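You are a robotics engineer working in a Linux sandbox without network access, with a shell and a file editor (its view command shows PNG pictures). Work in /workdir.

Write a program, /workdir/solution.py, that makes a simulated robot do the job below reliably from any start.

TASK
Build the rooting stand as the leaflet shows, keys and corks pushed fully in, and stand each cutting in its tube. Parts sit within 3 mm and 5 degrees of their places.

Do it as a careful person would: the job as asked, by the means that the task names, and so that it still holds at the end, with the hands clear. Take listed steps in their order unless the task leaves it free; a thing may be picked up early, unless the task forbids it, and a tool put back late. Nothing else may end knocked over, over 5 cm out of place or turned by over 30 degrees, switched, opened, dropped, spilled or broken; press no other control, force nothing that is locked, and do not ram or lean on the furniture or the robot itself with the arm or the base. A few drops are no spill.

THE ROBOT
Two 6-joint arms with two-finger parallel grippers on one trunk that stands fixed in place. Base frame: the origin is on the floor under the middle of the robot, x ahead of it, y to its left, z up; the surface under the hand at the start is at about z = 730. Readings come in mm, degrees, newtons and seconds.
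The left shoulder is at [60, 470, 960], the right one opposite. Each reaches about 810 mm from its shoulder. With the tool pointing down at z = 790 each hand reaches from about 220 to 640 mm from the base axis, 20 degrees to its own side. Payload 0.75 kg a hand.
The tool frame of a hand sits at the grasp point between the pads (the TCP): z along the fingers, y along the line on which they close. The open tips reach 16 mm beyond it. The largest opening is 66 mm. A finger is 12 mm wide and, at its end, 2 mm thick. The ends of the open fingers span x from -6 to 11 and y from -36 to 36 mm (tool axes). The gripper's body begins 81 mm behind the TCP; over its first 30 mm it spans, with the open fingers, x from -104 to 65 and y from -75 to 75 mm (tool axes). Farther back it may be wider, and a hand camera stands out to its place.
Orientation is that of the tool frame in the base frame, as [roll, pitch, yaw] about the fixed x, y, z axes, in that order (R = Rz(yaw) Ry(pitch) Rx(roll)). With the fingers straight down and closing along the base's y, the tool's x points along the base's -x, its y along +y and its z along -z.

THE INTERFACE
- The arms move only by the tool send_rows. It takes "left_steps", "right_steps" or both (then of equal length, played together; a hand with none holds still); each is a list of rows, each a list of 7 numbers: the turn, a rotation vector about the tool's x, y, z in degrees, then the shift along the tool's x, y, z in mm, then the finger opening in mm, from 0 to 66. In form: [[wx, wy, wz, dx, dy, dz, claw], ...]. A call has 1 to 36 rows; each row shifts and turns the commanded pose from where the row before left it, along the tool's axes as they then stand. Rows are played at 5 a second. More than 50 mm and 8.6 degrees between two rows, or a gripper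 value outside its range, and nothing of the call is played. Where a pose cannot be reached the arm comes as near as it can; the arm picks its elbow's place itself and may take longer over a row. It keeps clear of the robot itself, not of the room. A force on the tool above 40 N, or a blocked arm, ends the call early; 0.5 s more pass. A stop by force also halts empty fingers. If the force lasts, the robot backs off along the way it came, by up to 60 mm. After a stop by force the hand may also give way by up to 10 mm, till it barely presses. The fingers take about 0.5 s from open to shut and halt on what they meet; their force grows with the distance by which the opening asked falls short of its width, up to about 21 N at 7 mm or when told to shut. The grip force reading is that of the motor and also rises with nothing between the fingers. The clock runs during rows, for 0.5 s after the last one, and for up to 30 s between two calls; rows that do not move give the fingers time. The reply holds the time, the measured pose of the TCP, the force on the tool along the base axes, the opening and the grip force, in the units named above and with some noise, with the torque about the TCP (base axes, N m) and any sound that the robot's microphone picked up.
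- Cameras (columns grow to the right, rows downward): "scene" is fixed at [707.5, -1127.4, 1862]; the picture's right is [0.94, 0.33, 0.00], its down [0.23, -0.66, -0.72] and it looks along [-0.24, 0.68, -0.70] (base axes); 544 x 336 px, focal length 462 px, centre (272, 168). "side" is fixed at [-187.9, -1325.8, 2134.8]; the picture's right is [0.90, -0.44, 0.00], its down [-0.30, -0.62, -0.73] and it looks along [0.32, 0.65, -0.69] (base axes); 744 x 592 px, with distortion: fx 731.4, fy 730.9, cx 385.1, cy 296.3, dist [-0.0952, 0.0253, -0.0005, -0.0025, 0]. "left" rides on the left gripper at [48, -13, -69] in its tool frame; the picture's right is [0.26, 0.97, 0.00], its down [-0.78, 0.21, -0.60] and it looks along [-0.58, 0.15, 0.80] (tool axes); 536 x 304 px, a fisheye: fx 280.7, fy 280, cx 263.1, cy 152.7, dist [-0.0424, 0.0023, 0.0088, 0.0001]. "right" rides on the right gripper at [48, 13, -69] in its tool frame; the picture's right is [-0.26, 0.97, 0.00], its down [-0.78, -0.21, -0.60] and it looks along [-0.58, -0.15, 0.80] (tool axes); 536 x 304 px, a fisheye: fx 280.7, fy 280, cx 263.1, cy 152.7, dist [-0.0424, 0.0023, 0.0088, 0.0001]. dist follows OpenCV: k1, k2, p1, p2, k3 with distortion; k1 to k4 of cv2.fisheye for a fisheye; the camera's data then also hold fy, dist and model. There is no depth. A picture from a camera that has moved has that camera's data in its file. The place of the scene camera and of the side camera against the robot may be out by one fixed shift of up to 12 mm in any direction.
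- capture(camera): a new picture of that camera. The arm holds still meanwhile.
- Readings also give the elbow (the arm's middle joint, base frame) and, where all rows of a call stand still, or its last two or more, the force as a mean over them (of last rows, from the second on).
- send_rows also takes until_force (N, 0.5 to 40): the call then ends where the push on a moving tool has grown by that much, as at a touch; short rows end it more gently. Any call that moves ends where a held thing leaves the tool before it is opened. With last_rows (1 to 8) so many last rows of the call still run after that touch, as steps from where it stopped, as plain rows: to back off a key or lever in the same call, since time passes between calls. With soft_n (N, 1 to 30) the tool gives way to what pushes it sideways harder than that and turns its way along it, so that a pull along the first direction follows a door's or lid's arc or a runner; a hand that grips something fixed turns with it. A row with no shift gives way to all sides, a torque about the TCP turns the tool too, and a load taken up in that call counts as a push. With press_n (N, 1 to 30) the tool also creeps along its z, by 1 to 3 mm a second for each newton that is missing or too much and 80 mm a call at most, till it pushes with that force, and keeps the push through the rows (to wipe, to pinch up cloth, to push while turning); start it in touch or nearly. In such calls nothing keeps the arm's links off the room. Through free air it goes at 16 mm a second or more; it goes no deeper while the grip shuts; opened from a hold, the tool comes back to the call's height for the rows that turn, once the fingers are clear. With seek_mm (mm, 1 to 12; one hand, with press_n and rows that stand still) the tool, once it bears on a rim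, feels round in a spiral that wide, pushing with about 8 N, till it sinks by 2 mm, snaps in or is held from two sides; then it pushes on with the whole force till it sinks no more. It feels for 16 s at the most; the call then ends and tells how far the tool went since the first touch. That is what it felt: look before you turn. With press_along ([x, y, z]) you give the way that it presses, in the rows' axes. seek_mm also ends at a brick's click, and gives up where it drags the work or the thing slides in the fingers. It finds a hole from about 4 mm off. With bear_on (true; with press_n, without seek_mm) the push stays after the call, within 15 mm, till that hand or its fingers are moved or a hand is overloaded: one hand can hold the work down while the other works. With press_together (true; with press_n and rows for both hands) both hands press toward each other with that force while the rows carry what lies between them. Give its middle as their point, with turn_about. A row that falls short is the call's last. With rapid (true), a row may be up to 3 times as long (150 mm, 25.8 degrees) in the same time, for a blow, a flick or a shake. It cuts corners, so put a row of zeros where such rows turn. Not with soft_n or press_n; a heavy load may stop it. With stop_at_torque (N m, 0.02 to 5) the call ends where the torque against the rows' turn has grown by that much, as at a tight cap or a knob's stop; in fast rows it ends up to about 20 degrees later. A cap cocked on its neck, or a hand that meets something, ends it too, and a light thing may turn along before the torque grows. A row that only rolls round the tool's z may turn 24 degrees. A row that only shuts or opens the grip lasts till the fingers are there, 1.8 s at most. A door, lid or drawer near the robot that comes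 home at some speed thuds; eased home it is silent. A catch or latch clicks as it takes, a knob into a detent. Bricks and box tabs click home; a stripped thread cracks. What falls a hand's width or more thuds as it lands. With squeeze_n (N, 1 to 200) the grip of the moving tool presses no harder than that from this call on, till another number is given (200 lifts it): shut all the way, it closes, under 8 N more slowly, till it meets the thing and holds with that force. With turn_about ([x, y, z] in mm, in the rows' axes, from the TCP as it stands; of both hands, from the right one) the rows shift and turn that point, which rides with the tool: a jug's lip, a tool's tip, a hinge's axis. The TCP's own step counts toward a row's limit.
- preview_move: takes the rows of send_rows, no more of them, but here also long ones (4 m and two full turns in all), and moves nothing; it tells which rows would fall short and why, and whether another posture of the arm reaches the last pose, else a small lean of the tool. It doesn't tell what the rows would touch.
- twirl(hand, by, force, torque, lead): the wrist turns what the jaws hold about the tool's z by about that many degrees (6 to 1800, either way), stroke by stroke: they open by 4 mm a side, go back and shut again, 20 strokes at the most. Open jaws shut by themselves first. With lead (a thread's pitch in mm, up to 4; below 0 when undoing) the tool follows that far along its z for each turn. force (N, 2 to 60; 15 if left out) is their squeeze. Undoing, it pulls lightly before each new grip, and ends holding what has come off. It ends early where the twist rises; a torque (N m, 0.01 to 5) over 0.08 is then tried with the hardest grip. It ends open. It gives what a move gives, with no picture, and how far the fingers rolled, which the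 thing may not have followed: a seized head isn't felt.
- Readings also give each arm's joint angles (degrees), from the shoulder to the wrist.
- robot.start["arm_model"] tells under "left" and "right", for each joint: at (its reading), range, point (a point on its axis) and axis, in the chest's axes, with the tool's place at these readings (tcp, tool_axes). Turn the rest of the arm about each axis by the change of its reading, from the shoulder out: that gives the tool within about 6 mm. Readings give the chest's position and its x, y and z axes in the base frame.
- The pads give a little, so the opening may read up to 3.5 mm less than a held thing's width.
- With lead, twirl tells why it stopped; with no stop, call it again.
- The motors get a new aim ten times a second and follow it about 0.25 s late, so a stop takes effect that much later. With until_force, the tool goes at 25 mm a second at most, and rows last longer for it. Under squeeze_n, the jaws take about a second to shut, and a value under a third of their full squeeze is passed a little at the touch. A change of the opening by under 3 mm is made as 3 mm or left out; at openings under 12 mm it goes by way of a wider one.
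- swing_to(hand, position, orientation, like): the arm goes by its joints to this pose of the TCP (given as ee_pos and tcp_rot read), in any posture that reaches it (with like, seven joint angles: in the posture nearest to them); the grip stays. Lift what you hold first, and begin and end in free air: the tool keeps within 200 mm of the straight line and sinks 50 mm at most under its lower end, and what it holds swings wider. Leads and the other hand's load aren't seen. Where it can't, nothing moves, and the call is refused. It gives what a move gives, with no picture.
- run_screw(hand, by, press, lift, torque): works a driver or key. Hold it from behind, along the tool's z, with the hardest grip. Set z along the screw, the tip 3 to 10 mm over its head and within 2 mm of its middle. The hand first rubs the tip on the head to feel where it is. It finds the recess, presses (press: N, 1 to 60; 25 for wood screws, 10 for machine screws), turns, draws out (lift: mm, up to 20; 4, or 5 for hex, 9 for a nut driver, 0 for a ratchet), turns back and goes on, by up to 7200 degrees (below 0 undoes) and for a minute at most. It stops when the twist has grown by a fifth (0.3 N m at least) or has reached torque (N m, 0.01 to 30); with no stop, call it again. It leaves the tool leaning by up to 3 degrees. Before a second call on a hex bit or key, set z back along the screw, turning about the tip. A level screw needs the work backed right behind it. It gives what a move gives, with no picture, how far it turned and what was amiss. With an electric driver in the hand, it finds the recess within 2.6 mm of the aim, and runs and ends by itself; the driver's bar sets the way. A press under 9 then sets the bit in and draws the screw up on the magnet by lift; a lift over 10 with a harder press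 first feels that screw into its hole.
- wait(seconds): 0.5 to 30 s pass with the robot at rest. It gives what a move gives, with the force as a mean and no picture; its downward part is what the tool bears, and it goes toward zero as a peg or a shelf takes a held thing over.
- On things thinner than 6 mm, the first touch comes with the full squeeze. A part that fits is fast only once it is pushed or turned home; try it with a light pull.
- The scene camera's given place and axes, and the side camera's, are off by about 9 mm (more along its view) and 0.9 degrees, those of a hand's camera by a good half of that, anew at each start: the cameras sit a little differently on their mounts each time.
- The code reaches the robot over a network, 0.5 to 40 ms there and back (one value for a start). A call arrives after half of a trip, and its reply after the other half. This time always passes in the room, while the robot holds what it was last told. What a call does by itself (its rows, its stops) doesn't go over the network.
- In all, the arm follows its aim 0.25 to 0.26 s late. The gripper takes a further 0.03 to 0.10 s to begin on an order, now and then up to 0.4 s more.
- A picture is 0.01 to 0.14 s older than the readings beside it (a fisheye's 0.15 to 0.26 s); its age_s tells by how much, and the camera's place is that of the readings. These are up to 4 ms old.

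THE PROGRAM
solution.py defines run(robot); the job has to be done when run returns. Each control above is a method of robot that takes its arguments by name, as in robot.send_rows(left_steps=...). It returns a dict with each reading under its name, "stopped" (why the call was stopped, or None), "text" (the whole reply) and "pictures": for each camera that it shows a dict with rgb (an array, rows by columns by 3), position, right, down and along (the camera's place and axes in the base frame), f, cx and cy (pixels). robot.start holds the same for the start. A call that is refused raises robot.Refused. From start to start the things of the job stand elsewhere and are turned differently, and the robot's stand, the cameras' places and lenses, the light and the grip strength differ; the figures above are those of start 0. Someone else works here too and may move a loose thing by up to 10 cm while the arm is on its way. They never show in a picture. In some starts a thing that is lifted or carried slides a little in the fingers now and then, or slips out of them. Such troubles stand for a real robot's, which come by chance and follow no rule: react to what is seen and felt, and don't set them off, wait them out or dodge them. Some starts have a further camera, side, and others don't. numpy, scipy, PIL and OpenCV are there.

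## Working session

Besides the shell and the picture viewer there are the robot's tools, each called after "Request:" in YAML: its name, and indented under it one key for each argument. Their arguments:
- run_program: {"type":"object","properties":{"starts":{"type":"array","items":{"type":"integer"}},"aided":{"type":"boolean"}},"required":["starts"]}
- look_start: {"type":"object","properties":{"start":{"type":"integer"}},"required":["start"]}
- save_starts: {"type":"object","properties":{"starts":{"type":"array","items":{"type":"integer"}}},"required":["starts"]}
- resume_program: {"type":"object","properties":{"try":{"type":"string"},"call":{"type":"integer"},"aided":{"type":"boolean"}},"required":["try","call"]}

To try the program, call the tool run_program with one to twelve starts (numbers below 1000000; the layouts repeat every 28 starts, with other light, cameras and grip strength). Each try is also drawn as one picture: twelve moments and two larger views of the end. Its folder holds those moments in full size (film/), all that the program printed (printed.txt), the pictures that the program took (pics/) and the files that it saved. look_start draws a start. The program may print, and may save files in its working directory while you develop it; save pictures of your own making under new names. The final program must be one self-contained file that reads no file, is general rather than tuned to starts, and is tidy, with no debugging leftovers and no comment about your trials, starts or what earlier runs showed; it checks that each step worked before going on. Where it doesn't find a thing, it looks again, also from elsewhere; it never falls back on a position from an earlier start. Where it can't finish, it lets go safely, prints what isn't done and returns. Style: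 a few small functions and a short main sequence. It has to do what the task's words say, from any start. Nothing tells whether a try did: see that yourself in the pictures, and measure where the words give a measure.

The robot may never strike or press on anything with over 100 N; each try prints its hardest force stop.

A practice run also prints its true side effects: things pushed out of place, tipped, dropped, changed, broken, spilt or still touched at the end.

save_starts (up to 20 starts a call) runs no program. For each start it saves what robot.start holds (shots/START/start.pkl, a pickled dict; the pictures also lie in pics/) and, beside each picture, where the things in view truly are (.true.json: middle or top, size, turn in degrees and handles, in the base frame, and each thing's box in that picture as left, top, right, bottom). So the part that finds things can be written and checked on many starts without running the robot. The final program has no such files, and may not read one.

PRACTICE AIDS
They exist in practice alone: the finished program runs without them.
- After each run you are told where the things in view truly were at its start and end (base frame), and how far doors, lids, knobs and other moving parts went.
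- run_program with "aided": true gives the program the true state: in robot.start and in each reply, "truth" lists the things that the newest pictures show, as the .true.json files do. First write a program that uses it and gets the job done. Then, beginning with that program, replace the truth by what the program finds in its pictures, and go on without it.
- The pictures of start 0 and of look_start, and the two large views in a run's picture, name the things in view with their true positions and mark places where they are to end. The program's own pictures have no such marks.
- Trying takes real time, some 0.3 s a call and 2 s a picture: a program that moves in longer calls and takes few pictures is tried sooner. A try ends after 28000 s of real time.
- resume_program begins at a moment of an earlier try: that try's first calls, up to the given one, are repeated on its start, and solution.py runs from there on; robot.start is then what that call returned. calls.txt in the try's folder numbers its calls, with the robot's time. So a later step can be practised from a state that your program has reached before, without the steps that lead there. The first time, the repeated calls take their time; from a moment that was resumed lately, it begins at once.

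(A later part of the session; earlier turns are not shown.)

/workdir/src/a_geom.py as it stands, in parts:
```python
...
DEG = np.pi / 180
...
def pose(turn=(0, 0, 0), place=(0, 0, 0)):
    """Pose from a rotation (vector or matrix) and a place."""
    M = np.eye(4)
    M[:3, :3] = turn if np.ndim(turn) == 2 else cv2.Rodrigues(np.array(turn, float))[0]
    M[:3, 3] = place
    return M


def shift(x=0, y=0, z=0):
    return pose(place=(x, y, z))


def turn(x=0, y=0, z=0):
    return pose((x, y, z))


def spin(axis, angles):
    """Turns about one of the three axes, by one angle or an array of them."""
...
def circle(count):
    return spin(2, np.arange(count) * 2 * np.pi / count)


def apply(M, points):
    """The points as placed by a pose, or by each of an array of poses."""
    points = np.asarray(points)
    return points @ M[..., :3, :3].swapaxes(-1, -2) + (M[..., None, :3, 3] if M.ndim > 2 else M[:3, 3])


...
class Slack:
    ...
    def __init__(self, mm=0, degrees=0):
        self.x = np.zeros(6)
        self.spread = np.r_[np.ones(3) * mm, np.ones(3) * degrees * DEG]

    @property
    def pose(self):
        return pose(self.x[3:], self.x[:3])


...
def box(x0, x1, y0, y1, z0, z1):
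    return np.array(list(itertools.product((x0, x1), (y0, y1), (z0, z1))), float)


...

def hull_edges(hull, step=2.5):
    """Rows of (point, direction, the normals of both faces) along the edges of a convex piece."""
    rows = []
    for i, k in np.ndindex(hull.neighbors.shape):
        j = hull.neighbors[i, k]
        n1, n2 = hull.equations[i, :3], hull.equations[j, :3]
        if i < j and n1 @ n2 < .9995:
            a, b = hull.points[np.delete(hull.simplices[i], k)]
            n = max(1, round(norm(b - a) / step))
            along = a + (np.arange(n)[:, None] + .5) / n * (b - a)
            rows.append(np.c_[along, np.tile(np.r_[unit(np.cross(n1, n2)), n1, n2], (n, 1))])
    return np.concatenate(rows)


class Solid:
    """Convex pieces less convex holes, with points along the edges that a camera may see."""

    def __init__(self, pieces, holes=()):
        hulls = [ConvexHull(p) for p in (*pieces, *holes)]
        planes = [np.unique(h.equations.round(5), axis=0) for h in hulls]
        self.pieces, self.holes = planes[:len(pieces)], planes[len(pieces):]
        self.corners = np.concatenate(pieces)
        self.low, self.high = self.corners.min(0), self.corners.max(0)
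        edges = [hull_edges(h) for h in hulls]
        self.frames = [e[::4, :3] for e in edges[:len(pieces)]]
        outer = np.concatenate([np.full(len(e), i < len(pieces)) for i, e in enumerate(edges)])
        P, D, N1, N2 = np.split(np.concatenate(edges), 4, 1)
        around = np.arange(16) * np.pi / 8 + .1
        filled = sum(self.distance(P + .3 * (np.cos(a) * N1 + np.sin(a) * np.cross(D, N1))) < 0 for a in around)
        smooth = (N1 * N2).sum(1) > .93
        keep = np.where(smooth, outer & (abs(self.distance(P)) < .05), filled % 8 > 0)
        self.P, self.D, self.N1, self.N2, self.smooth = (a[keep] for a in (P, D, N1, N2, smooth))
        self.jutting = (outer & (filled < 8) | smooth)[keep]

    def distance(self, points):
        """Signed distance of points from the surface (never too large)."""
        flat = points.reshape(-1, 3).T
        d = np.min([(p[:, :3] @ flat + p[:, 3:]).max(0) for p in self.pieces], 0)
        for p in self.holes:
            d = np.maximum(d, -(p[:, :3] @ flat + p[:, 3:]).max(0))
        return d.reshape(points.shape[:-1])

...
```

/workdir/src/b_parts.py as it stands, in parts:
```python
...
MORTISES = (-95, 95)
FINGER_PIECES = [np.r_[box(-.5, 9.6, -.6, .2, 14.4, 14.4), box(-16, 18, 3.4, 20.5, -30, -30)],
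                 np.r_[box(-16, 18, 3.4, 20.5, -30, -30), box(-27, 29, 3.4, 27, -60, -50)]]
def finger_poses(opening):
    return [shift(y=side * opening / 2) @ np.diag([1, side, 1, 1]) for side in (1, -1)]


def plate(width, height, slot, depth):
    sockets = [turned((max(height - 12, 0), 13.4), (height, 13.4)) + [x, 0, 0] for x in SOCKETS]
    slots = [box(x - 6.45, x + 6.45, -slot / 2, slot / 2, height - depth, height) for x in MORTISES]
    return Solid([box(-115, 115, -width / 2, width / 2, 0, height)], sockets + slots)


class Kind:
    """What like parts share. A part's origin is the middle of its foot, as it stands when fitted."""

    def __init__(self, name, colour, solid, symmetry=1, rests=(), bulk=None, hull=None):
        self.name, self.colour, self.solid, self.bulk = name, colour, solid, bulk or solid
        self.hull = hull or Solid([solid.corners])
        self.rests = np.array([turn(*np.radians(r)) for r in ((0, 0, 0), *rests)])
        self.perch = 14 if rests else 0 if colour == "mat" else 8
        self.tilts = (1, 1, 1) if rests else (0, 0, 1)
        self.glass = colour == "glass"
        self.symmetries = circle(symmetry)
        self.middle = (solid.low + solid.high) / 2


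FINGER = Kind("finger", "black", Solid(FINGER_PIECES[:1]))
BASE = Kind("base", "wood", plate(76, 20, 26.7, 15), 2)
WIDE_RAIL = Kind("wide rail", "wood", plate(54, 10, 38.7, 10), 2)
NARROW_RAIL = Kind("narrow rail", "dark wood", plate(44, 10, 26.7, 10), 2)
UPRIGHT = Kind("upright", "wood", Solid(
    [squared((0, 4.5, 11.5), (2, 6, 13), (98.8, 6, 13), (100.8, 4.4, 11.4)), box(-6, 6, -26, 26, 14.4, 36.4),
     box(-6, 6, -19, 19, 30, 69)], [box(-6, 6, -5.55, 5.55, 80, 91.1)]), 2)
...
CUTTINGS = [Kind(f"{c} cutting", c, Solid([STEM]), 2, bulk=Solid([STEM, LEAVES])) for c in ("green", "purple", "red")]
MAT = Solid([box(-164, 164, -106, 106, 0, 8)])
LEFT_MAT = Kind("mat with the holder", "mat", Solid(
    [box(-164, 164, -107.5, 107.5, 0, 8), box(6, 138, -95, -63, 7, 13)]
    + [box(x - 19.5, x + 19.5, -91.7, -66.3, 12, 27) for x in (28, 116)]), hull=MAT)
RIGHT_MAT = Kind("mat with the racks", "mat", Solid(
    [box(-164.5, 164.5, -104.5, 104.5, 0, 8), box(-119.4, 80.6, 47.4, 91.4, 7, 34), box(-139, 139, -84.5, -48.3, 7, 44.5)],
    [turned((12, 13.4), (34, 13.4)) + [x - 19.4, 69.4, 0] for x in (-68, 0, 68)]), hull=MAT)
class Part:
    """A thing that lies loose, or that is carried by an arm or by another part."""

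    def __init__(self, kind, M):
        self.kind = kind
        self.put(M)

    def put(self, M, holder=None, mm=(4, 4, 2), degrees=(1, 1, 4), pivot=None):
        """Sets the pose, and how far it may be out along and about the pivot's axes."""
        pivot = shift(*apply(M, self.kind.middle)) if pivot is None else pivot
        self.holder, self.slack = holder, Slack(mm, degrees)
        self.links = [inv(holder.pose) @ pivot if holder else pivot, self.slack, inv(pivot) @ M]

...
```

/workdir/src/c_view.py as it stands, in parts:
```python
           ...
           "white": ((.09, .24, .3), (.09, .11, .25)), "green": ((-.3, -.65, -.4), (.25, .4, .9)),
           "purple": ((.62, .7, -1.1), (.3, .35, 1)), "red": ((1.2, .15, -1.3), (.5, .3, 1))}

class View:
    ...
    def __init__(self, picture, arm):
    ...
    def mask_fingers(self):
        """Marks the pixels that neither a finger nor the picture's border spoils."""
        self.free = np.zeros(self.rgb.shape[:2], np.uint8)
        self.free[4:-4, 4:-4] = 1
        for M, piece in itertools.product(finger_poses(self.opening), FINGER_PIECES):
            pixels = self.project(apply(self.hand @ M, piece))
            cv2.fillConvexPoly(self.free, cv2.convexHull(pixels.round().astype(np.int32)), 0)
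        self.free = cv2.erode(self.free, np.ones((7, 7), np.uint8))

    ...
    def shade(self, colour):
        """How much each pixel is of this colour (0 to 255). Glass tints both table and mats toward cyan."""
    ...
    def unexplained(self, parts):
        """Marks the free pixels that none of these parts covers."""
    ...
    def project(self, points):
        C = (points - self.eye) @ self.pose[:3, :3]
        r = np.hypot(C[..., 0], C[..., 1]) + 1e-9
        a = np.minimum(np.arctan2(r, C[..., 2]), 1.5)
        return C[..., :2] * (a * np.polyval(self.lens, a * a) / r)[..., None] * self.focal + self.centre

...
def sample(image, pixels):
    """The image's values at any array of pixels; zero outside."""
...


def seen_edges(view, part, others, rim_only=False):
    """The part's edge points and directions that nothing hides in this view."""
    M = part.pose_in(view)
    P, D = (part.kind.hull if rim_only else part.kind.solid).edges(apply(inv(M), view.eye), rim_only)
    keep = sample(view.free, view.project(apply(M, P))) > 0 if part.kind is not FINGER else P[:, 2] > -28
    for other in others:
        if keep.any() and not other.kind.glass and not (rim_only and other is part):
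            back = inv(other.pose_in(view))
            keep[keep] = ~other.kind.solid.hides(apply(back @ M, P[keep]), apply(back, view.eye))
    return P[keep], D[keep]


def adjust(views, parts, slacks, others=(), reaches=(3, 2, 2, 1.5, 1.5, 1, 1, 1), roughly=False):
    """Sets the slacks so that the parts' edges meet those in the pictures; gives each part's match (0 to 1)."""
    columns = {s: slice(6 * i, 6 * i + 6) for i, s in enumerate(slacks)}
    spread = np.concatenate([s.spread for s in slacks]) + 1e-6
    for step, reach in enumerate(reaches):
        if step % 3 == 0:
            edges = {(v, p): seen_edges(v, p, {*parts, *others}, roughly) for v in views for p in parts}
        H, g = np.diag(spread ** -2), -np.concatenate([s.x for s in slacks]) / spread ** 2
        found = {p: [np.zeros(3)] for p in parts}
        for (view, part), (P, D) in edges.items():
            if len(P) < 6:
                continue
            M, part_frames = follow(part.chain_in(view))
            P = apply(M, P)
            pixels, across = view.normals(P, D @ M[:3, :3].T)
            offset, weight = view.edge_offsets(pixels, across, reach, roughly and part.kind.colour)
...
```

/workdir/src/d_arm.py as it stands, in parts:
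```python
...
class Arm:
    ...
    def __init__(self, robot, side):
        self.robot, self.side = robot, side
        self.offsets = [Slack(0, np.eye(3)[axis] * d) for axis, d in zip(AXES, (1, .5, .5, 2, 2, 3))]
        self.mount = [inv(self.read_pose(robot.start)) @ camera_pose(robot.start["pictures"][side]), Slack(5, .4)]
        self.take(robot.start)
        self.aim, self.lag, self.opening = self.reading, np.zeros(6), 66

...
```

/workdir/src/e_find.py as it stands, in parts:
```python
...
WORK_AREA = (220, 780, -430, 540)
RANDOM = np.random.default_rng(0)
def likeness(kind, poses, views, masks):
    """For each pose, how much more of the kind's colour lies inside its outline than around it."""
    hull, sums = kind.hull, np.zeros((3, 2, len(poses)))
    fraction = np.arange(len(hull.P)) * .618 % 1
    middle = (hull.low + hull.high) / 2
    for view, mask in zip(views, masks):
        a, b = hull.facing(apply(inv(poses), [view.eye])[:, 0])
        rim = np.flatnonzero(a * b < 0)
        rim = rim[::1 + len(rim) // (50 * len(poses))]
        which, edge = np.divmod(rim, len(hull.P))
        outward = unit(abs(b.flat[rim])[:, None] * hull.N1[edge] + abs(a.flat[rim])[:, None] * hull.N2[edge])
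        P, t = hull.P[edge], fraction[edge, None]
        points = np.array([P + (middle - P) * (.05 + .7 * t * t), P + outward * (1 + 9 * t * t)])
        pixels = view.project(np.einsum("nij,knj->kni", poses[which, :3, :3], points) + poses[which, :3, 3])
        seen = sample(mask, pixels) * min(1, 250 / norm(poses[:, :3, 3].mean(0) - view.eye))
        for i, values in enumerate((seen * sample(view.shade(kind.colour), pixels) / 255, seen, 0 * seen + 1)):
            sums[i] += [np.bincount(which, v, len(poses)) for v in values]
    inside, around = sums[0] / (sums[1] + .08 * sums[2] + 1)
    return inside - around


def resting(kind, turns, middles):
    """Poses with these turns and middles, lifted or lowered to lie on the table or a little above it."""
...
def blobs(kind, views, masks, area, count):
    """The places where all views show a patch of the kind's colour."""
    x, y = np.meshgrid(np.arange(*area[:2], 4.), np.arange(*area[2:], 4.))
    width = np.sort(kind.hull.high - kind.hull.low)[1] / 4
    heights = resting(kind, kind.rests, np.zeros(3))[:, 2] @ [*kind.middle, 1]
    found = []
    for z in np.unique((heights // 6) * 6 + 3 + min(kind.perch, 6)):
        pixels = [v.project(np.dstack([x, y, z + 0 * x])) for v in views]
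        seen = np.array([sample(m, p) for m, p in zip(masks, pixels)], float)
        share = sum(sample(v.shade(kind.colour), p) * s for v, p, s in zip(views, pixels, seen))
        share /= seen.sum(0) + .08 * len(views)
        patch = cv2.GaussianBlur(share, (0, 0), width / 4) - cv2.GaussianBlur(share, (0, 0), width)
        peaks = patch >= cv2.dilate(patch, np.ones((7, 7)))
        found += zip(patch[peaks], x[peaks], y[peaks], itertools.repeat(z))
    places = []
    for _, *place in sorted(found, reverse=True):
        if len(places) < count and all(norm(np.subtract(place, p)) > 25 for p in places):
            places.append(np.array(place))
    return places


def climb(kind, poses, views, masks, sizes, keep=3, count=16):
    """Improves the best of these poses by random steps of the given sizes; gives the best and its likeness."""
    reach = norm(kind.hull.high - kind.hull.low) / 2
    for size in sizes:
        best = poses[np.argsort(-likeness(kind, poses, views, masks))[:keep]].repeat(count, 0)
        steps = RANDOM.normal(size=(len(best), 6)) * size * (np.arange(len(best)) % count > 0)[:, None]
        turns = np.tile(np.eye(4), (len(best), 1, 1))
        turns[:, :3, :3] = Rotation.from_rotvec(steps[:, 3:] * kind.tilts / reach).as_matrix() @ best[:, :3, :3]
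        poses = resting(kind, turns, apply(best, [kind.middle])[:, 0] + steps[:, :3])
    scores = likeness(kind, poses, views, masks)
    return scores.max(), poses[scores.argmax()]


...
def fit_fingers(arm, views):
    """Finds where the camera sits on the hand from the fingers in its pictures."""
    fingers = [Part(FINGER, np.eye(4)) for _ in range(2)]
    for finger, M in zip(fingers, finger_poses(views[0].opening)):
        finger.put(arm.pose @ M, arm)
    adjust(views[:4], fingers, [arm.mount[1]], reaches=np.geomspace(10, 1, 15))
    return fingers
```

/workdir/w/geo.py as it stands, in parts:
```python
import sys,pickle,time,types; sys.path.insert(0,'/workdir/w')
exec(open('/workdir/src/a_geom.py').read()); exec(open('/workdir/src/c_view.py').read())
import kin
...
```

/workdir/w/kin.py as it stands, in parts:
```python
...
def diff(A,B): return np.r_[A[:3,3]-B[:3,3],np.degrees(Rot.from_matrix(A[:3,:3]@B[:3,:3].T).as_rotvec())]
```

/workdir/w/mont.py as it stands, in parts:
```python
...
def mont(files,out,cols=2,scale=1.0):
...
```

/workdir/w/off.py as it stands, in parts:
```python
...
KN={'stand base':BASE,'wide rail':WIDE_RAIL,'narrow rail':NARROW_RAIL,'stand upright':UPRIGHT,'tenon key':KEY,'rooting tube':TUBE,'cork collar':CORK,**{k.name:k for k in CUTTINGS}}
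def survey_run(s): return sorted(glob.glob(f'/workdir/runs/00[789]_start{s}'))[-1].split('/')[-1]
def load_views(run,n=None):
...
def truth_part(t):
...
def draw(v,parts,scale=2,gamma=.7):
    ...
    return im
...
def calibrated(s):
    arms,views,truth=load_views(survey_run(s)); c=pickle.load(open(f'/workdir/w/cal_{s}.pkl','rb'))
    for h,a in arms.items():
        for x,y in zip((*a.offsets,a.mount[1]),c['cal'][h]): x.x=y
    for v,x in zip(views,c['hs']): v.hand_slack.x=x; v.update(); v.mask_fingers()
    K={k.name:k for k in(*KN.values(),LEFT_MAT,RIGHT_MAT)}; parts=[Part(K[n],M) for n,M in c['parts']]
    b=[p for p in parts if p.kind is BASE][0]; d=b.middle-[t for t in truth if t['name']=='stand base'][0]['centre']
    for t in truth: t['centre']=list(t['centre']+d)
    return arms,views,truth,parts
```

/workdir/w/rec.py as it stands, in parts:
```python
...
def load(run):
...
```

```bash
cd /workdir; cat > w/c4.py <<'E'
exec(open('/workdir/w/off.py').read())
R={'left':[],'right':[]}
for s in range(28):
    if s in(12,13,16): continue
    arms,views,truth=load_views(survey_run(s)); c=pickle.load(open(f'w/cal_{s}.pkl','rb'))
    for h,a in arms.items():
        vs=[v for v in views if v.arm is a]; F=fit_fingers(a,vs); m=adjust(vs[:4],F,[a.mount[1]],reaches=(1,))
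        X=a.mount[0][:3,:3]; R[h].append(np.r_[X@(a.mount[1].x[:3]-c['cal'][h][-1][:3]),(a.mount[1].x[3:])/DEG,c['cal'][h][-1][3:]/DEG,list(m.values())])
for h in R: print(h,np.median(R[h],0),'\n',np.std(R[h],0),'\n',np.min(R[h],0),'\n',np.max(R[h],0))
ims=[]
arms,views,truth,parts=calibrated(3)
for a in arms.values():
    vs=[v for v in views if v.arm is a]; F=fit_fingers(a,vs); v=vs[3]; v.rgb=np.mean([u.rgb for u in vs],0); ims.append(draw(v,F,2,.5)[100:560,100:1000])
mont(ims,'w/a.png',2,.85)
E
OMP_NUM_THREADS=1 OPENBLAS_NUM_THREADS=1 python3 w/c4.py
```

```text
left [-0.45  0.14  1.61  0.12 -0.    0.06 -0.15  0.13  0.11  0.78  0.75] 
 [1.74 1.49 4.78 0.3  0.19 0.29 0.33 0.2  0.15 0.07 0.15] 
 [ -3.38  -5.27 -13.5   -0.48  -0.34  -0.72  -0.84  -0.23  -0.17   0.46   0.28] 
 [5.22 1.77 6.11 0.63 0.38 0.71 0.34 0.62 0.36 0.8  0.78]
right [ 0.07 -1.35  0.42  0.1   0.12  0.14 -0.22  0.08  0.05  0.78  0.77] 
 [3.76 2.31 6.74 0.24 0.22 0.39 0.24 0.25 0.2  0.17 0.12] 
 [ -7.1   -7.32 -13.24  -0.42  -0.41  -0.89  -0.62  -0.33  -0.3    0.35   0.4 ] 
 [12.28  4.94 21.95  0.66  0.74  0.74  0.32  0.71  0.57  0.82  0.79]
```

```bash
cd /workdir; python3 - <<'E'
s=open('/workdir/src/c_view.py').read()
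s=s.replace('''"red": ((1.2, .15, -1.3), (.5, .3, 1))}''','''"red": ((1.2, .15, -1.3), (.5, .3, 1)),
           "black": ((.15, .15, -1.9), (.3, .3, 1.2))}''')
open('/workdir/src/c_view.py','w').write(s)
s=open('/workdir/src/e_find.py').read()
s=s.replace('''    adjust(views[:4], fingers, [arm.mount[1]], reaches=np.geomspace(10, 1, 15))
''','''    adjust(views, fingers, [arm.mount[1]], reaches=np.geomspace(25, 3, 12), roughly=True)
    adjust(views, fingers, [arm.mount[1]], reaches=np.geomspace(3, 1, 6))
''')
open('/workdir/src/e_find.py','w').write(s)
E
sed -i "s/c=pickle.load(open(f'w\/cal_{s}.pkl','rb'))/&; learn_colours(views)/; s/^arms,views,truth,parts=calibrated(3)/&; learn_colours(views)/" w/c4.py
OMP_NUM_THREADS=1 OPENBLAS_NUM_THREADS=1 python3 w/c4.py
```

```text
left [ 3.21 -3.38 -5.83 -0.01 -0.2   0.46 -0.15  0.13  0.11  0.73  0.32] 
 [ 7.1   7.02 16.4   0.27  0.25  0.33  0.33  0.2   0.15  0.06  0.08] 
 [-13.71 -12.57 -31.2   -0.39  -0.8    0.    -0.84  -0.23  -0.17   0.51   0.22] 
 [12.88 12.68 30.93  0.7   0.31  1.39  0.34  0.62  0.36  0.81  0.56]
right [-10.86   3.59  25.49  -0.01  -0.01   0.45  -0.22   0.08   0.05   0.62   0.33] 
 [ 9.39  3.8  22.03  0.25  0.21  0.38  0.24  0.25  0.2   0.04  0.05] 
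 [-14.19  -5.69 -27.47  -0.54  -0.54  -0.19  -0.62  -0.33  -0.3    0.54   0.24] 
 [12.29  5.68 29.1   0.45  0.42  1.39  0.32  0.71  0.57  0.69  0.42]
```

```bash
cd /workdir; python3 - <<'E'
s=open('/workdir/src/b_parts.py').read()
a=s.index("FINGER_PIECES ="); b=s.index("def plate")
s=s[:a]+'''FINGER = [np.r_[box(-.5, 9.6, -.6, .2, 13, 13), box(-16, 18, 3.4, 20.5, -31.4, -31.4)],
          np.r_[box(-16, 18, 3.4, 20.5, -31.4, -31.4), box(-27, 29, 3.4, 27, -61, -51)]]


def finger_pieces(opening):
    """Corners of both fingertips, then of both fingers' roots, in the tool's frame."""
    return [(piece + [0, opening / 2, 0]) * [1, side, 1] for piece in FINGER for side in (1, -1)]


'''+s[b:]
s=s.replace('FINGER = Kind("finger", "black", Solid(FINGER_PIECES[:1]))\n','')
open('/workdir/src/b_parts.py','w').write(s)
s=open('/workdir/src/c_view.py').read()
s=s.replace('''        for M, piece in itertools.product(finger_poses(self.opening), FINGER_PIECES):
            pixels = self.project(apply(self.hand @ M, piece))''','''        for piece in finger_pieces(self.opening):
            pixels = self.project(apply(self.hand, piece))''')
s=s.replace("> 0 if part.kind is not FINGER else P[:, 2] > -28",'> 0 if part.kind.name != "finger" else P[:, 2] > -29')
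open('/workdir/src/c_view.py','w').write(s)
s=open('/workdir/src/e_find.py').read()
s=s.replace('''    fingers = [Part(FINGER, np.eye(4)) for _ in range(2)]
    for finger, M in zip(fingers, finger_poses(views[0].opening)):
        finger.put(arm.pose @ M, arm)
''','''    fingers = [Part(Kind("finger", "black", Solid([tip])), arm.pose, arm) for tip in finger_pieces(views[0].opening)[:2]]
''')
open('/workdir/src/e_find.py','w').write(s)
s=open('/workdir/src/b_parts.py').read()
s=s.replace('''    def __init__(self, kind, M):
        self.kind = kind
        self.put(M)''','''    def __init__(self, kind, M, holder=None):
        self.kind = kind
        self.put(M, holder)''')
open('/workdir/src/b_parts.py','w').write(s)
E
OMP_NUM_THREADS=1 OPENBLAS_NUM_THREADS=1 python3 w/c4.py
```

```text
left [-0.46  0.36  0.24  0.19  0.01  0.07 -0.15  0.13  0.11  0.79  0.75] 
 [0.47 0.46 0.84 0.3  0.17 0.23 0.33 0.2  0.15 0.01 0.02] 
 [-1.59 -0.75 -0.97 -0.49 -0.36 -0.36 -0.84 -0.23 -0.17  0.75  0.71] 
 [0.5  0.87 2.91 0.66 0.4  0.43 0.34 0.62 0.36 0.8  0.78]
right [ 0.5  -1.15 -1.07  0.13  0.15  0.19 -0.22  0.08  0.05  0.79  0.78] 
 [0.51 0.62 0.61 0.21 0.18 0.25 0.24 0.25 0.2  0.02 0.01] 
 [-0.92 -2.5  -2.19 -0.15 -0.25 -0.28 -0.62 -0.33 -0.3   0.74  0.74] 
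 [ 1.21 -0.05  0.07  0.67  0.55  0.6   0.32  0.71  0.57  0.82  0.8 ]
```

```bash
cd /workdir; python3 - <<'E'
s=open('/workdir/src/e_find.py').read()
a=s.index("def climb(")
s=s[:a]+'''def scatter(kind, poses, size, count):
    """The poses, each with random neighbours about this far off."""
    poses = poses.repeat(count, 0)
    steps = RANDOM.normal(size=(len(poses), 6)) * size * (np.arange(len(poses)) % count > 0)[:, None]
    turns = np.tile(np.eye(4), (len(poses), 1, 1))
    turns[:, :3, :3] = Rotation.from_rotvec(steps[:, 3:] * kind.tilts * 2 / kind.size).as_matrix() @ poses[:, :3, :3]
    return resting(kind, turns, apply(poses, [kind.middle])[:, 0] + steps[:, :3])


def climb(kind, poses, views, masks, steps):
    """Improves the likeliest of these poses by ever smaller random steps; gives the best with its likeness."""
    for step in steps:
        best = np.argsort(-likeness(kind, poses, views, masks))[:2 + int(step * 80)]
        poses = scatter(kind, poses[best], step * kind.size, 12)
    scores = likeness(kind, poses, views, masks)
    return scores.max(), poses[scores.argmax()]


def best_views(views, place, count=8):
    """The nearest views that show this place."""
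    around = place + box(-20, 20, -20, 20, -5, 15)
    return sorted(views, key=lambda v: norm(v.eye - place) / (sample(v.free, v.project(around)).mean() + .01))[:count]


def search(kind, views, known, area=WORK_AREA, count=1):
    """Parts of this kind in the area that no known part accounts for, the likeliest first."""
    masks = {v: v.unexplained(known) for v in views}
    turns = (circle(24 // min(len(kind.symmetries), 2))[:, None] @ kind.rests).reshape(-1, 4, 4)
    turns = (circle(24)[:, None] @ kind.rests).reshape(-1, 4, 4)
    guesses = []
    for place in blobs(kind, views, masks.values(), area, 2 * count + 4):
        near = best_views(views, place)
        poses = scatter(kind, resting(kind, turns, place), kind.size / 7, 1 + 200 // len(turns))
        guesses.append((*climb(kind, poses, near, map_to(masks, near), (.1, .07, .04)), near))
    found = []
    for _, M, near in sorted(guesses, key=lambda g: -g[0]):
        middle = apply(M, kind.middle)
        if len(found) <= count and all(p.kind.hull.distance(apply(inv(p.pose), middle)) > 5 for p in found):
            poses = np.r_[[M], resting(kind, turns, middle)]
            score, M = climb(kind, poses, near, map_to(masks, near), np.geomspace(.06, .01, 7))
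            found.append(Part(kind, M))
            found[-1].likeness = score
    return sorted(found, key=lambda p: -p.likeness)


def map_to(masks, near):
    return [masks[v] for v in near]


def learn_colours(arm, views):
    """Finds the table's tone in the arm's camera: the commonest of the greenest pixels."""
    tones = np.concatenate([v.tones()[v.free > 0][::20] for v in views])
    greenness = -tones[:, :2].sum(1)
    arm.table_tone = np.median(tones[abs(greenness - np.percentile(greenness, 90)) < .06], 0)


def fit_fingers(arm, views):
    """Finds where the camera sits on the hand from the fingers in its pictures."""
    fingers = [Part(Kind("finger", "black", Solid([tip])), arm.pose, arm) for tip in finger_pieces(views[0].opening)[:2]]
    adjust(views, fingers, arm.mount[1:], reaches=np.geomspace(25, 3, 12), roughly=True)
    adjust(views, fingers, arm.mount[1:], reaches=np.geomspace(3, 1, 6))
    arm.mount[1].keep(.3, .4)
    for view in views:
        view.mask_fingers()
'''
open('/workdir/src/e_find.py','w').write(s)
s=open('/workdir/src/b_parts.py').read()
s=s.replace("        self.middle = (solid.low + solid.high) / 2\n","        self.middle, self.size = (self.hull.low + self.hull.high) / 2, norm(self.hull.high - self.hull.low)\n")
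open('/workdir/src/b_parts.py','w').write(s)
s=open('/workdir/src/a_geom.py').read()
s=s.replace('''        self.x = np.zeros(6)
        self.spread =''','''        self.x = np.zeros(6)
        self.keep(mm, degrees)

    def keep(self, mm, degrees):
        """Takes the present value as the expected one, with a new spread."""
        self.expected = self.x
        self.spread =''')
open('/workdir/src/a_geom.py','w').write(s)
s=open('/workdir/src/c_view.py').read()
s=s.replace("-np.concatenate([s.x for s in slacks]) / spread ** 2","np.concatenate([s.expected - s.x for s in slacks]) / spread ** 2")
open('/workdir/src/c_view.py','w').write(s)
s=open('/workdir/src/e_find.py').read()
s=s.replace("    middle = (hull.low + hull.high) / 2\n","").replace("P + (middle - P)","P + (kind.middle - P)").replace("    turns = (circle(24 // min(len(kind.symmetries), 2))[:, None] @ kind.rests).reshape(-1, 4, 4)\n","")
open('/workdir/src/e_find.py','w').write(s)
E
cat > w/c3.py <<'E'
exec(open('/workdir/w/off.py').read())
def level(p,z,mm=8,deg=3):
    M=p.pose; M[2,3]=z; p.put(M,mm=(mm,mm,.2),degrees=(.02,.02,deg))
for s in map(int,sys.argv[1:]):
    arms,views,truth=load_views(survey_run(s)); t0=time.time()
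    cs=[x for a in arms.values() for x in(*a.offsets,a.mount[1])]
    for a in arms.values(): vs=[v for v in views if v.arm is a]; learn_colours(a,vs); fit_fingers(a,vs)
    b=search(BASE,views,[],(300,660,-120,240))[0]; level(b,730,15,6)
    m1=adjust(views,[b],cs+[b.slack],reaches=np.geomspace(20,3,15),roughly=True)[b]
    m2=adjust(views,[b],cs+[b.slack],reaches=np.geomspace(4,1.5,9))[b]; t1=time.time()
    parts=[b]
    for k,ar in((WIDE_RAIL,(300,660,150,540)),(NARROW_RAIL,(300,660,100,540))): parts.append(search(k,views,parts,ar)[0]); level(parts[-1],738)
    for k,ar in((LEFT_MAT,(300,660,100,540)),(RIGHT_MAT,(300,660,-430,0))):
        p=search(k,views,parts,ar)[0]; parts.append(p)
        if p.pose[0,0]<0: p.put(p.pose@turn(z=np.pi))
        level(p,730)
    t2=time.time(); L=[p.likeness for p in parts]; X0=[p.middle for p in parts]
    sl=cs+[p.slack for p in parts]
    adjust(views,parts,sl,reaches=np.geomspace(10,3,6),roughly=True)
    for x in LEFT_MAT_SLOTS if 0 else (28,116):
        parts.append(Part(UPRIGHT,parts[3].pose@shift(x,-79,13)@turn(z=np.pi/2))); level(parts[-1],743,2,2); sl.append(parts[-1].slack)
    adjust(views,parts,sl,reaches=np.geomspace(4,1.5,9))
    for a in arms.values(): a.mount[1].spread[:3]=float(os.environ.get('MS',.3))
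    m=adjust(views,parts,sl+[v.hand_slack for v in views],reaches=(1.5,1,1,1,1,1))
    T=[truth_part(t) for t in truth if t['name'] in KN]
    E=np.array([min((p.middle-t.middle for t in T if t.kind is p.kind),key=norm) for p in parts if 'mat' not in p.kind.name])
    print(s,np.diff([t0,t1,t2,time.time()]).round(),np.array([m1,m2]),np.array(L),np.array(list(m.values())),(np.std([v.hand_slack.x for v in views],0)*[1,1,1,57,57,57]).reshape(2,3).mean(1),E.mean(0).round(1),abs(E-E.mean(0)).max().round(1))
    if os.environ.get('SAVE'): pickle.dump(dict(cal={h:[x.x for x in(*a.offsets,a.mount[1])] for h,a in arms.items()},hs=[v.hand_slack.x for v in views],parts=[(p.kind.name,p.pose) for p in parts]),open(f'w/cal_{s}.pkl','wb'))
E
cat > w/par.sh <<'E'
#!/bin/bash
# par.sh script starts...
export OMP_NUM_THREADS=1 OPENBLAS_NUM_THREADS=1
f=$1; shift; a=("$@"); n=$(( (${#a[@]}+1)/2 ))
python3 $f ${a[@]:0:$n} > /workdir/w/o1.txt 2>&1 &
python3 $f ${a[@]:$n} > /workdir/w/o2.txt 2>&1; wait
cat /workdir/w/o1.txt /workdir/w/o2.txt | sed 's/np.float64//g;s/array//g;s/  */ /g;s/0\././g'
E
chmod +x w/par.sh; SAVE=1 w/par.sh w/c3.py $(seq 0 27)
```

```text
0 [4. 5. 6.] [.47 .76] [.53 .65 .6 .57 .49] [.81 .81 .81 .77 .8 .76 .75] [.33 .1 ] [ 2.3 -1.5 -.2] 1.5
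1 [3. 4. 8.] [.4 .77] [.46 .66 .51 .58 .47] [.78 .75 .76 .67 .76 .69 .7 ] [.36 .1 ] [-4.3 .5 -.3] 1.0
2 [4. 3. 7.] [.44 .75] [.32 .61 .48 .55 .5 ] [.81 .79 .64 .74 .79 .75 .74] [.33 .11] [ 8.3 -9.8 -.2] 19.9
3 [3. 3. 6.] [.43 .76] [.5 .61 .52 .39 .5 ] [.81 .79 .77 .53 .8 .31 .55] [.3 .11] [-15.5 7. -.3] 58.4
4 [4. 3. 6.] [.36 .77] [.45 .59 .47 .59 .32] [.8 .81 .81 .77 .47 .76 .77] [.22 .09] [ 5.1 2.2 -.2] .7
5 [3. 3. 7.] [.42 .76] [.33 .59 .5 .59 .52] [.81 .79 .8 .73 .81 .76 .77] [.36 .12] [ 7. -. -.3] 1.1
6 [3. 4. 6.] [.48 .8 ] [.38 .63 .47 .59 .5 ] [.82 .79 .8 .76 .81 .76 .76] [.25 .07] [-5.1 2.2 -.2] .6
7 [3. 3. 6.] [.43 .76] [.53 .59 .62 .56 .51] [.81 .8 .8 .76 .8 .74 .74] [.36 .12] [ .6 1.5 -.2] 1.0
8 [3. 3. 6.] [.51 .77] [.41 .58 .56 .55 .48] [.81 .77 .78 .71 .8 .74 .74] [.39 .1 ] [ 8. -1. -.3] .9
9 [3. 3. 6.] [.5 .78] [.46 .6 .58 .58 .48] [.8 .78 .79 .72 .79 .72 .73] [.31 .1 ] [ 2.6 .8 -.2] .8
10 [3. 3. 6.] [.43 .75] [.35 .58 .51 .61 .49] [.81 .8 .8 .76 .82 .75 .75] [.32 .11] [ 3.7 1.5 -.3] .8
11 [3. 3. 7.] [.42 .79] [.39 .65 .55 .61 .48] [.82 .79 .8 .73 .81 .76 .75] [.25 .08] [-2.5 4.7 -.3] 1.6
12 [3. 3. 6.] [.44 .77] [.44 .63 .54 .56 .47] [.79 .75 .77 .69 .78 .7 .72] [.3 .08] [ 6.2 -5.8 -.4] 1.7
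13 [3. 3. 6.] [.43 .76] [.57 .62 .58 .39 .49] [.81 .74 .73 .48 .79 .34 .48] [.37 .12] [-35.4 6.1 -.2] 97.7
14 [3. 3. 8.] [.36 .76] [.5 .54 .49 .56 .5 ] [.8 .77 .78 .7 .78 .72 .72] [.34 .09] [-3.8 1.6 -.3] 1.0
15 [3. 4. 8.] [.49 .75] [.48 .62 .59 .55 .52] [.8 .79 .8 .73 .78 .73 .74] [.39 .13] [ .3 -1.1 -.2] 1.2
16 [3. 3. 6.] [.43 .79] [.58 .62 .52 .56 .47] [.81 .78 .79 .75 .8 .75 .76] [.25 .07] [ 2.4 -2.6 -.2] 1.2
17 [4. 3. 7.] [.37 .79] [.46 .68 .55 .42 .33] [.81 .77 .75 .53 .49 .37 .49] [.3 .08] [-3.2 2.7 -.4] 52.8
18 [3. 3. 7.] [.43 .77] [.48 .66 .52 .58 .48] [.8 .8 .8 .75 .8 .74 .73] [.27 .08] [ 2.4 -1.6 -.2] .5
19 [3. 3. 8.] [.46 .75] [.34 .62 .44 .59 .32] [.8 .79 .79 .74 .42 .73 .74] [.3 .1] [ 1.3 -.8 -.3] .5
20 [4. 4. 6.] [.49 .78] [.52 .61 .56 .53 .5 ] [.81 .75 .8 .74 .79 .72 .73] [.34 .1 ] [-. -3.1 -.2] .6
21 [3. 4. 6.] [.41 .79] [.5 .65 .55 .57 .5 ] [.81 .81 .81 .77 .8 .75 .76] [.24 .07] [ 3.1 -.8 -.2] .4
22 [4. 3. 6.] [.53 .78] [.55 .63 .51 .43 .49] [.8 .74 .54 .52 .78 .3 .54] [.29 .09] [-13.6 .1 -.3] 53.3
23 [3. 3. 6.] [.44 .78] [.52 .63 .62 .58 .5 ] [.81 .8 .8 .75 .81 .73 .74] [.28 .07] [-1.5 -1.5 -.2] 1.0
24 [3. 3. 6.] [.44 .78] [.52 .67 .63 .43 .51] [.8 .77 .75 .5 .8 .27 .3 ] [.28 .09] [-64.8 21.2 -.3] 103.1
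25 [3. 3. 6.] [.48 .76] [.38 .68 .55 .59 .51] [.8 .77 .79 .72 .79 .73 .73] [.35 .1 ] [ 4.4 -.9 -.2] 1.0
26 [3. 3. 6.] [.43 .76] [.5 .66 .61 .54 .53] [.78 .75 .76 .7 .76 .67 .67] [.26 .07] [-.2 -1.5 -.2] .8
27 [4. 4. 6.] [.48 .75] [.59 .67 .55 .57 .51] [.79 .76 .77 .72 .78 .7 .71] [.32 .1 ] [-3.1 3.1 -.2] 1.1
```

```bash
cd /workdir; python3 - <<'E'
s=open('/workdir/src/a_geom.py').read()
s=s.replace("def hull_edges(hull, step=2.5):","def hull_edges(hull, step):").replace("def __init__(self, pieces, holes=()):","def __init__(self, pieces, holes=(), step=2.5):").replace("hull_edges(h) for","hull_edges(h, step) for")
open('/workdir/src/a_geom.py','w').write(s)
s=open('/workdir/src/b_parts.py').read()
a=s.index("class Kind:"); b=s.index("BASE = ")
s=s[:a]+'''class Kind:
    """What like parts share. A part's origin is the middle of its foot, as it stands when fitted."""

    def __init__(self, name, colour, solid, symmetry=1, lies=(), bulk=None):
        self.name, self.colour, self.solid, self.bulk = name, colour, solid, bulk or solid
        self.glass, self.symmetries = colour == "glass", circle(symmetry)
        corners = solid.corners[:8] if colour == "mat" else solid.corners
        self.middle, self.extent = (corners.min(0) + corners.max(0)) / 2, np.ptp(corners, axis=0)
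        self.size = norm(self.extent)
        self.hull = Solid([corners], step=self.size / 30)
        self.rests = np.array([turn(*np.radians(r)) for r in ((0, 0, 0), *lies)])
        self.headings = spin(2, np.array([-.2, 0, .2])) if colour == "mat" else circle(24)
        self.perch = 14 if lies else 0 if colour == "mat" else 8
        self.tilts = (1, 1, 1) if lies else (0, 0, 1)


'''+s[b:]
s=s.replace(", hull=MAT)",")").replace("MAT = Solid([box(-164, 164, -106, 106, 0, 8)])\n","")
open('/workdir/src/b_parts.py','w').write(s)
s=open('/workdir/src/e_find.py').read()
s=s.replace("        rim = rim[::1 + len(rim) // (50 * len(poses))]\n","")
s=s.replace("width = np.sort(kind.hull.high - kind.hull.low)[1] / 4","width = np.median(kind.extent) / 4")
s=s.replace('''def scatter(kind, poses, size, count):
    """The poses, each with random neighbours about this far off."""''','''def scatter(kind, poses, step, count):
    """The poses, each with random neighbours that are off by about this share of the kind's size."""''')
s=s.replace("size=(len(poses), 6)) * size *","size=(len(poses), 6)) * step *").replace("kind.tilts * 2 / kind.size)","kind.tilts * 1.5)")
s=s.replace("    return resting(kind, turns, apply(poses, [kind.middle])[:, 0] + steps[:, :3])","    middles = kind.middle + steps[:, None, :3] * (kind.extent + kind.size / 5)\n    return resting(kind, turns, apply(poses, middles)[:, 0])")
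s=s.replace("poses[best], step * kind.size, 12)","poses[best], step, 12)").replace("kind.size / 7, 1 + 200","  .15, 1 + 150").replace("(circle(24)[:, None]","(kind.headings[:, None]")
s=s.replace("(.1, .07, .04))","(.1, .08, .06, .04))").replace("np.geomspace(.06, .01, 7)","np.geomspace(.07, .01, 9)").replace("int(step * 80)","int(step * 50)")
open('/workdir/src/e_find.py','w').write(s)
E
SAVE=1 MS=1.5 w/par.sh w/c3.py $(seq 0 27) | sed 's/\[[^]]*\] \[[^]]*\] //'
```

```text
0 [.52 .61 .59 .57 .47] [.81 .81 .81 .77 .8 .76 .75] [.32 .1 ] [ 2.2 -1.5 -.2] 1.6
1 [.45 .66 .55 .57 .42] [.78 .75 .76 .67 .76 .69 .7 ] [.35 .1 ] [-4.2 .7 -.3] 1.1
2 [.33 .55 .49 .48 .49] [.81 .79 .64 .74 .79 .75 .74] [.33 .11] [ 8.3 -9.6 -.2] 19.9
3 [.48 .6 .54 .59 .46] [.81 .8 .8 .75 .8 .74 .74] [.31 .12] [-3.7 7.8 -.3] 2.6
4 [.44 .58 .53 .61 .46] [.81 .81 .81 .77 .81 .76 .76] [.28 .1 ] [ 4.6 .6 -.2] .4
5 [.33 .58 .5 .58 .49] [.81 .79 .8 .73 .81 .76 .77] [.34 .12] [ 7.1 .2 -.3] 1.1
6 [.39 .59 .51 .58 .49] [.82 .79 .8 .76 .81 .77 .76] [.24 .07] [-5. 2.5 -.2] .7
7 [.51 .6 .6 .59 .49] [.81 .8 .8 .75 .8 .74 .74] [.36 .12] [ .9 1.6 -.2] 1.0
8 [.39 .63 .58 .6 .47] [.81 .77 .78 .71 .8 .74 .74] [.4 .1] [ 8.1 -.8 -.3] 1.0
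9 [.46 .62 .59 .59 .44] [.8 .78 .79 .72 .79 .72 .73] [.31 .1 ] [ 2.8 1. -.2] .8
10 [.36 .63 .56 .61 .49] [.81 .8 .81 .76 .82 .75 .75] [.32 .11] [ 4. 1.4 -.3] .9
11 [.42 .66 .57 .61 .44] [.82 .79 .8 .73 .81 .76 .75] [.24 .07] [-2.3 5. -.3] 1.6
12 [.43 .65 .5 .59 .47] [.79 .75 .77 .69 .78 .7 .72] [.3 .08] [ 6.2 -5.3 -.3] 1.7
13 [.57 .58 .56 .55 .46] [.81 .77 .79 .75 .8 .73 .75] [.4 .13] [ .8 7. -.2] 2.1
14 [.52 .62 .56 .6 .49] [.8 .77 .78 .7 .79 .72 .72] [.34 .08] [-3.8 2.1 -.3] 1.1
15 [.46 .63 .57 .56 .52] [.8 .79 .8 .73 .78 .73 .74] [.39 .13] [ .6 -1.1 -.2] 1.2
16 [.58 .65 .59 .57 .46] [.81 .78 .79 .75 .8 .75 .75] [.23 .07] [ 2.7 -2.5 -.2] 1.2
17 [.45 .67 .51 .57 .44] [.81 .79 .8 .72 .8 .75 .74] [.28 .07] [ 2.1 2.4 -.3] .9
18 [.5 .66 .57 .56 .46] [.8 .8 .8 .75 .8 .74 .74] [.26 .08] [ 2.7 -1.4 -.2] .5
19 [.39 .62 .5 .61 .51] [.81 .79 .79 .74 .79 .74 .74] [.31 .1 ] [ .8 -.8 -.2] .5
20 [.53 .59 .53 .53 .47] [.81 .75 .79 .74 .79 .72 .73] [.33 .1 ] [ . -2.9 -.2] .6
21 [.51 .64 .57 .57 .48] [.81 .81 .81 .77 .8 .75 .76] [.24 .07] [ 3.3 -.8 -.2] .4
22 [.57 .61 .55 .57 .48] [.8 .76 .78 .74 .78 .71 .72] [.27 .09] [ 4.2 -.5 -.2] 1.6
23 [.52 .68 .6 .58 .46] [.81 .8 .8 .75 .81 .73 .74] [.27 .07] [-1.1 -1.4 -.2] 1.0
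24 [.52 .66 .6 .62 .47] [.8 .78 .79 .72 .8 .73 .74] [.33 .09] [ 3. -1.9 -.3] 1.7
25 [.39 .65 .56 .57 .5 ] [.8 .76 .79 .72 .79 .73 .73] [.36 .1 ] [ 4.6 -.8 -.2] 1.0
26 [.53 .69 .61 .55 .51] [.78 .75 .76 .7 .76 .67 .67] [.25 .07] [ . -1.4 -.2] .8
27 [.59 .65 .56 .57 .48] [.78 .76 .77 .72 .78 .7 .71] [.32 .1 ] [-2.7 3.2 -.2] 1.1
```

```bash
cd /workdir; sed -i 's/zip(AXES, (1, .5, .5, 2, 2, 3))/zip(AXES, (.5, .5, .5, 2, 2, 3))/' src/d_arm.py; python3 - <<'E'
s=open('/workdir/w/off.py').read()
s=s.replace("    for v,x in zip(views,c['hs'])","        learn_colours(a,[v for v in views if v.arm is a])\n    for v,x in zip(views,c['hs'])")
open('/workdir/w/off.py','w').write(s)
E
cat > w/v1.py <<'E'
exec(open('/workdir/w/off.py').read())
arms,views,truth,parts=calibrated(2); p=[p for p in parts if p.kind is NARROW_RAIL][0]
print([t for t in truth if t['name'] in('narrow rail','tenon key')],p.middle)
vs=best_views(views,p.middle,2)
mont([draw(v,[p],1) for v in vs]+[cv2.cvtColor(v.shade('dark wood'),8) for v in vs],'w/a.png',2,1)
E
python3 w/v1.py | cut -c1-700
```

```text
[{'name': 'tenon key', 'centre': [np.float64(273.73241760666565), np.float64(224.33067066522682), np.float64(745.8318910295854)], 'size': [45.0, 14.0, 22.0], 'yaw': 167.0, 'tilt': 16, 'foot_top_z': [729.0, 763.0]}, {'name': 'tenon key', 'centre': [np.float64(335.73241760666565), np.float64(304.3306706652268), np.float64(748.8318910295854)], 'size': [45.0, 14.0, 22.0], 'yaw': -98.0, 'tilt': 0, 'foot_top_z': [738.0, 760.0]}, {'name': 'narrow rail', 'centre': [np.float64(479.73241760666565), np.float64(313.3306706652268), np.float64(742.8318910295854)], 'size': [230.0, 44.0, 10.0], 'yaw': 0.0, 'tilt': 0, 'foot_top_z': [738.0, 748.0]}] [458.4  315.21 743.  ]
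```

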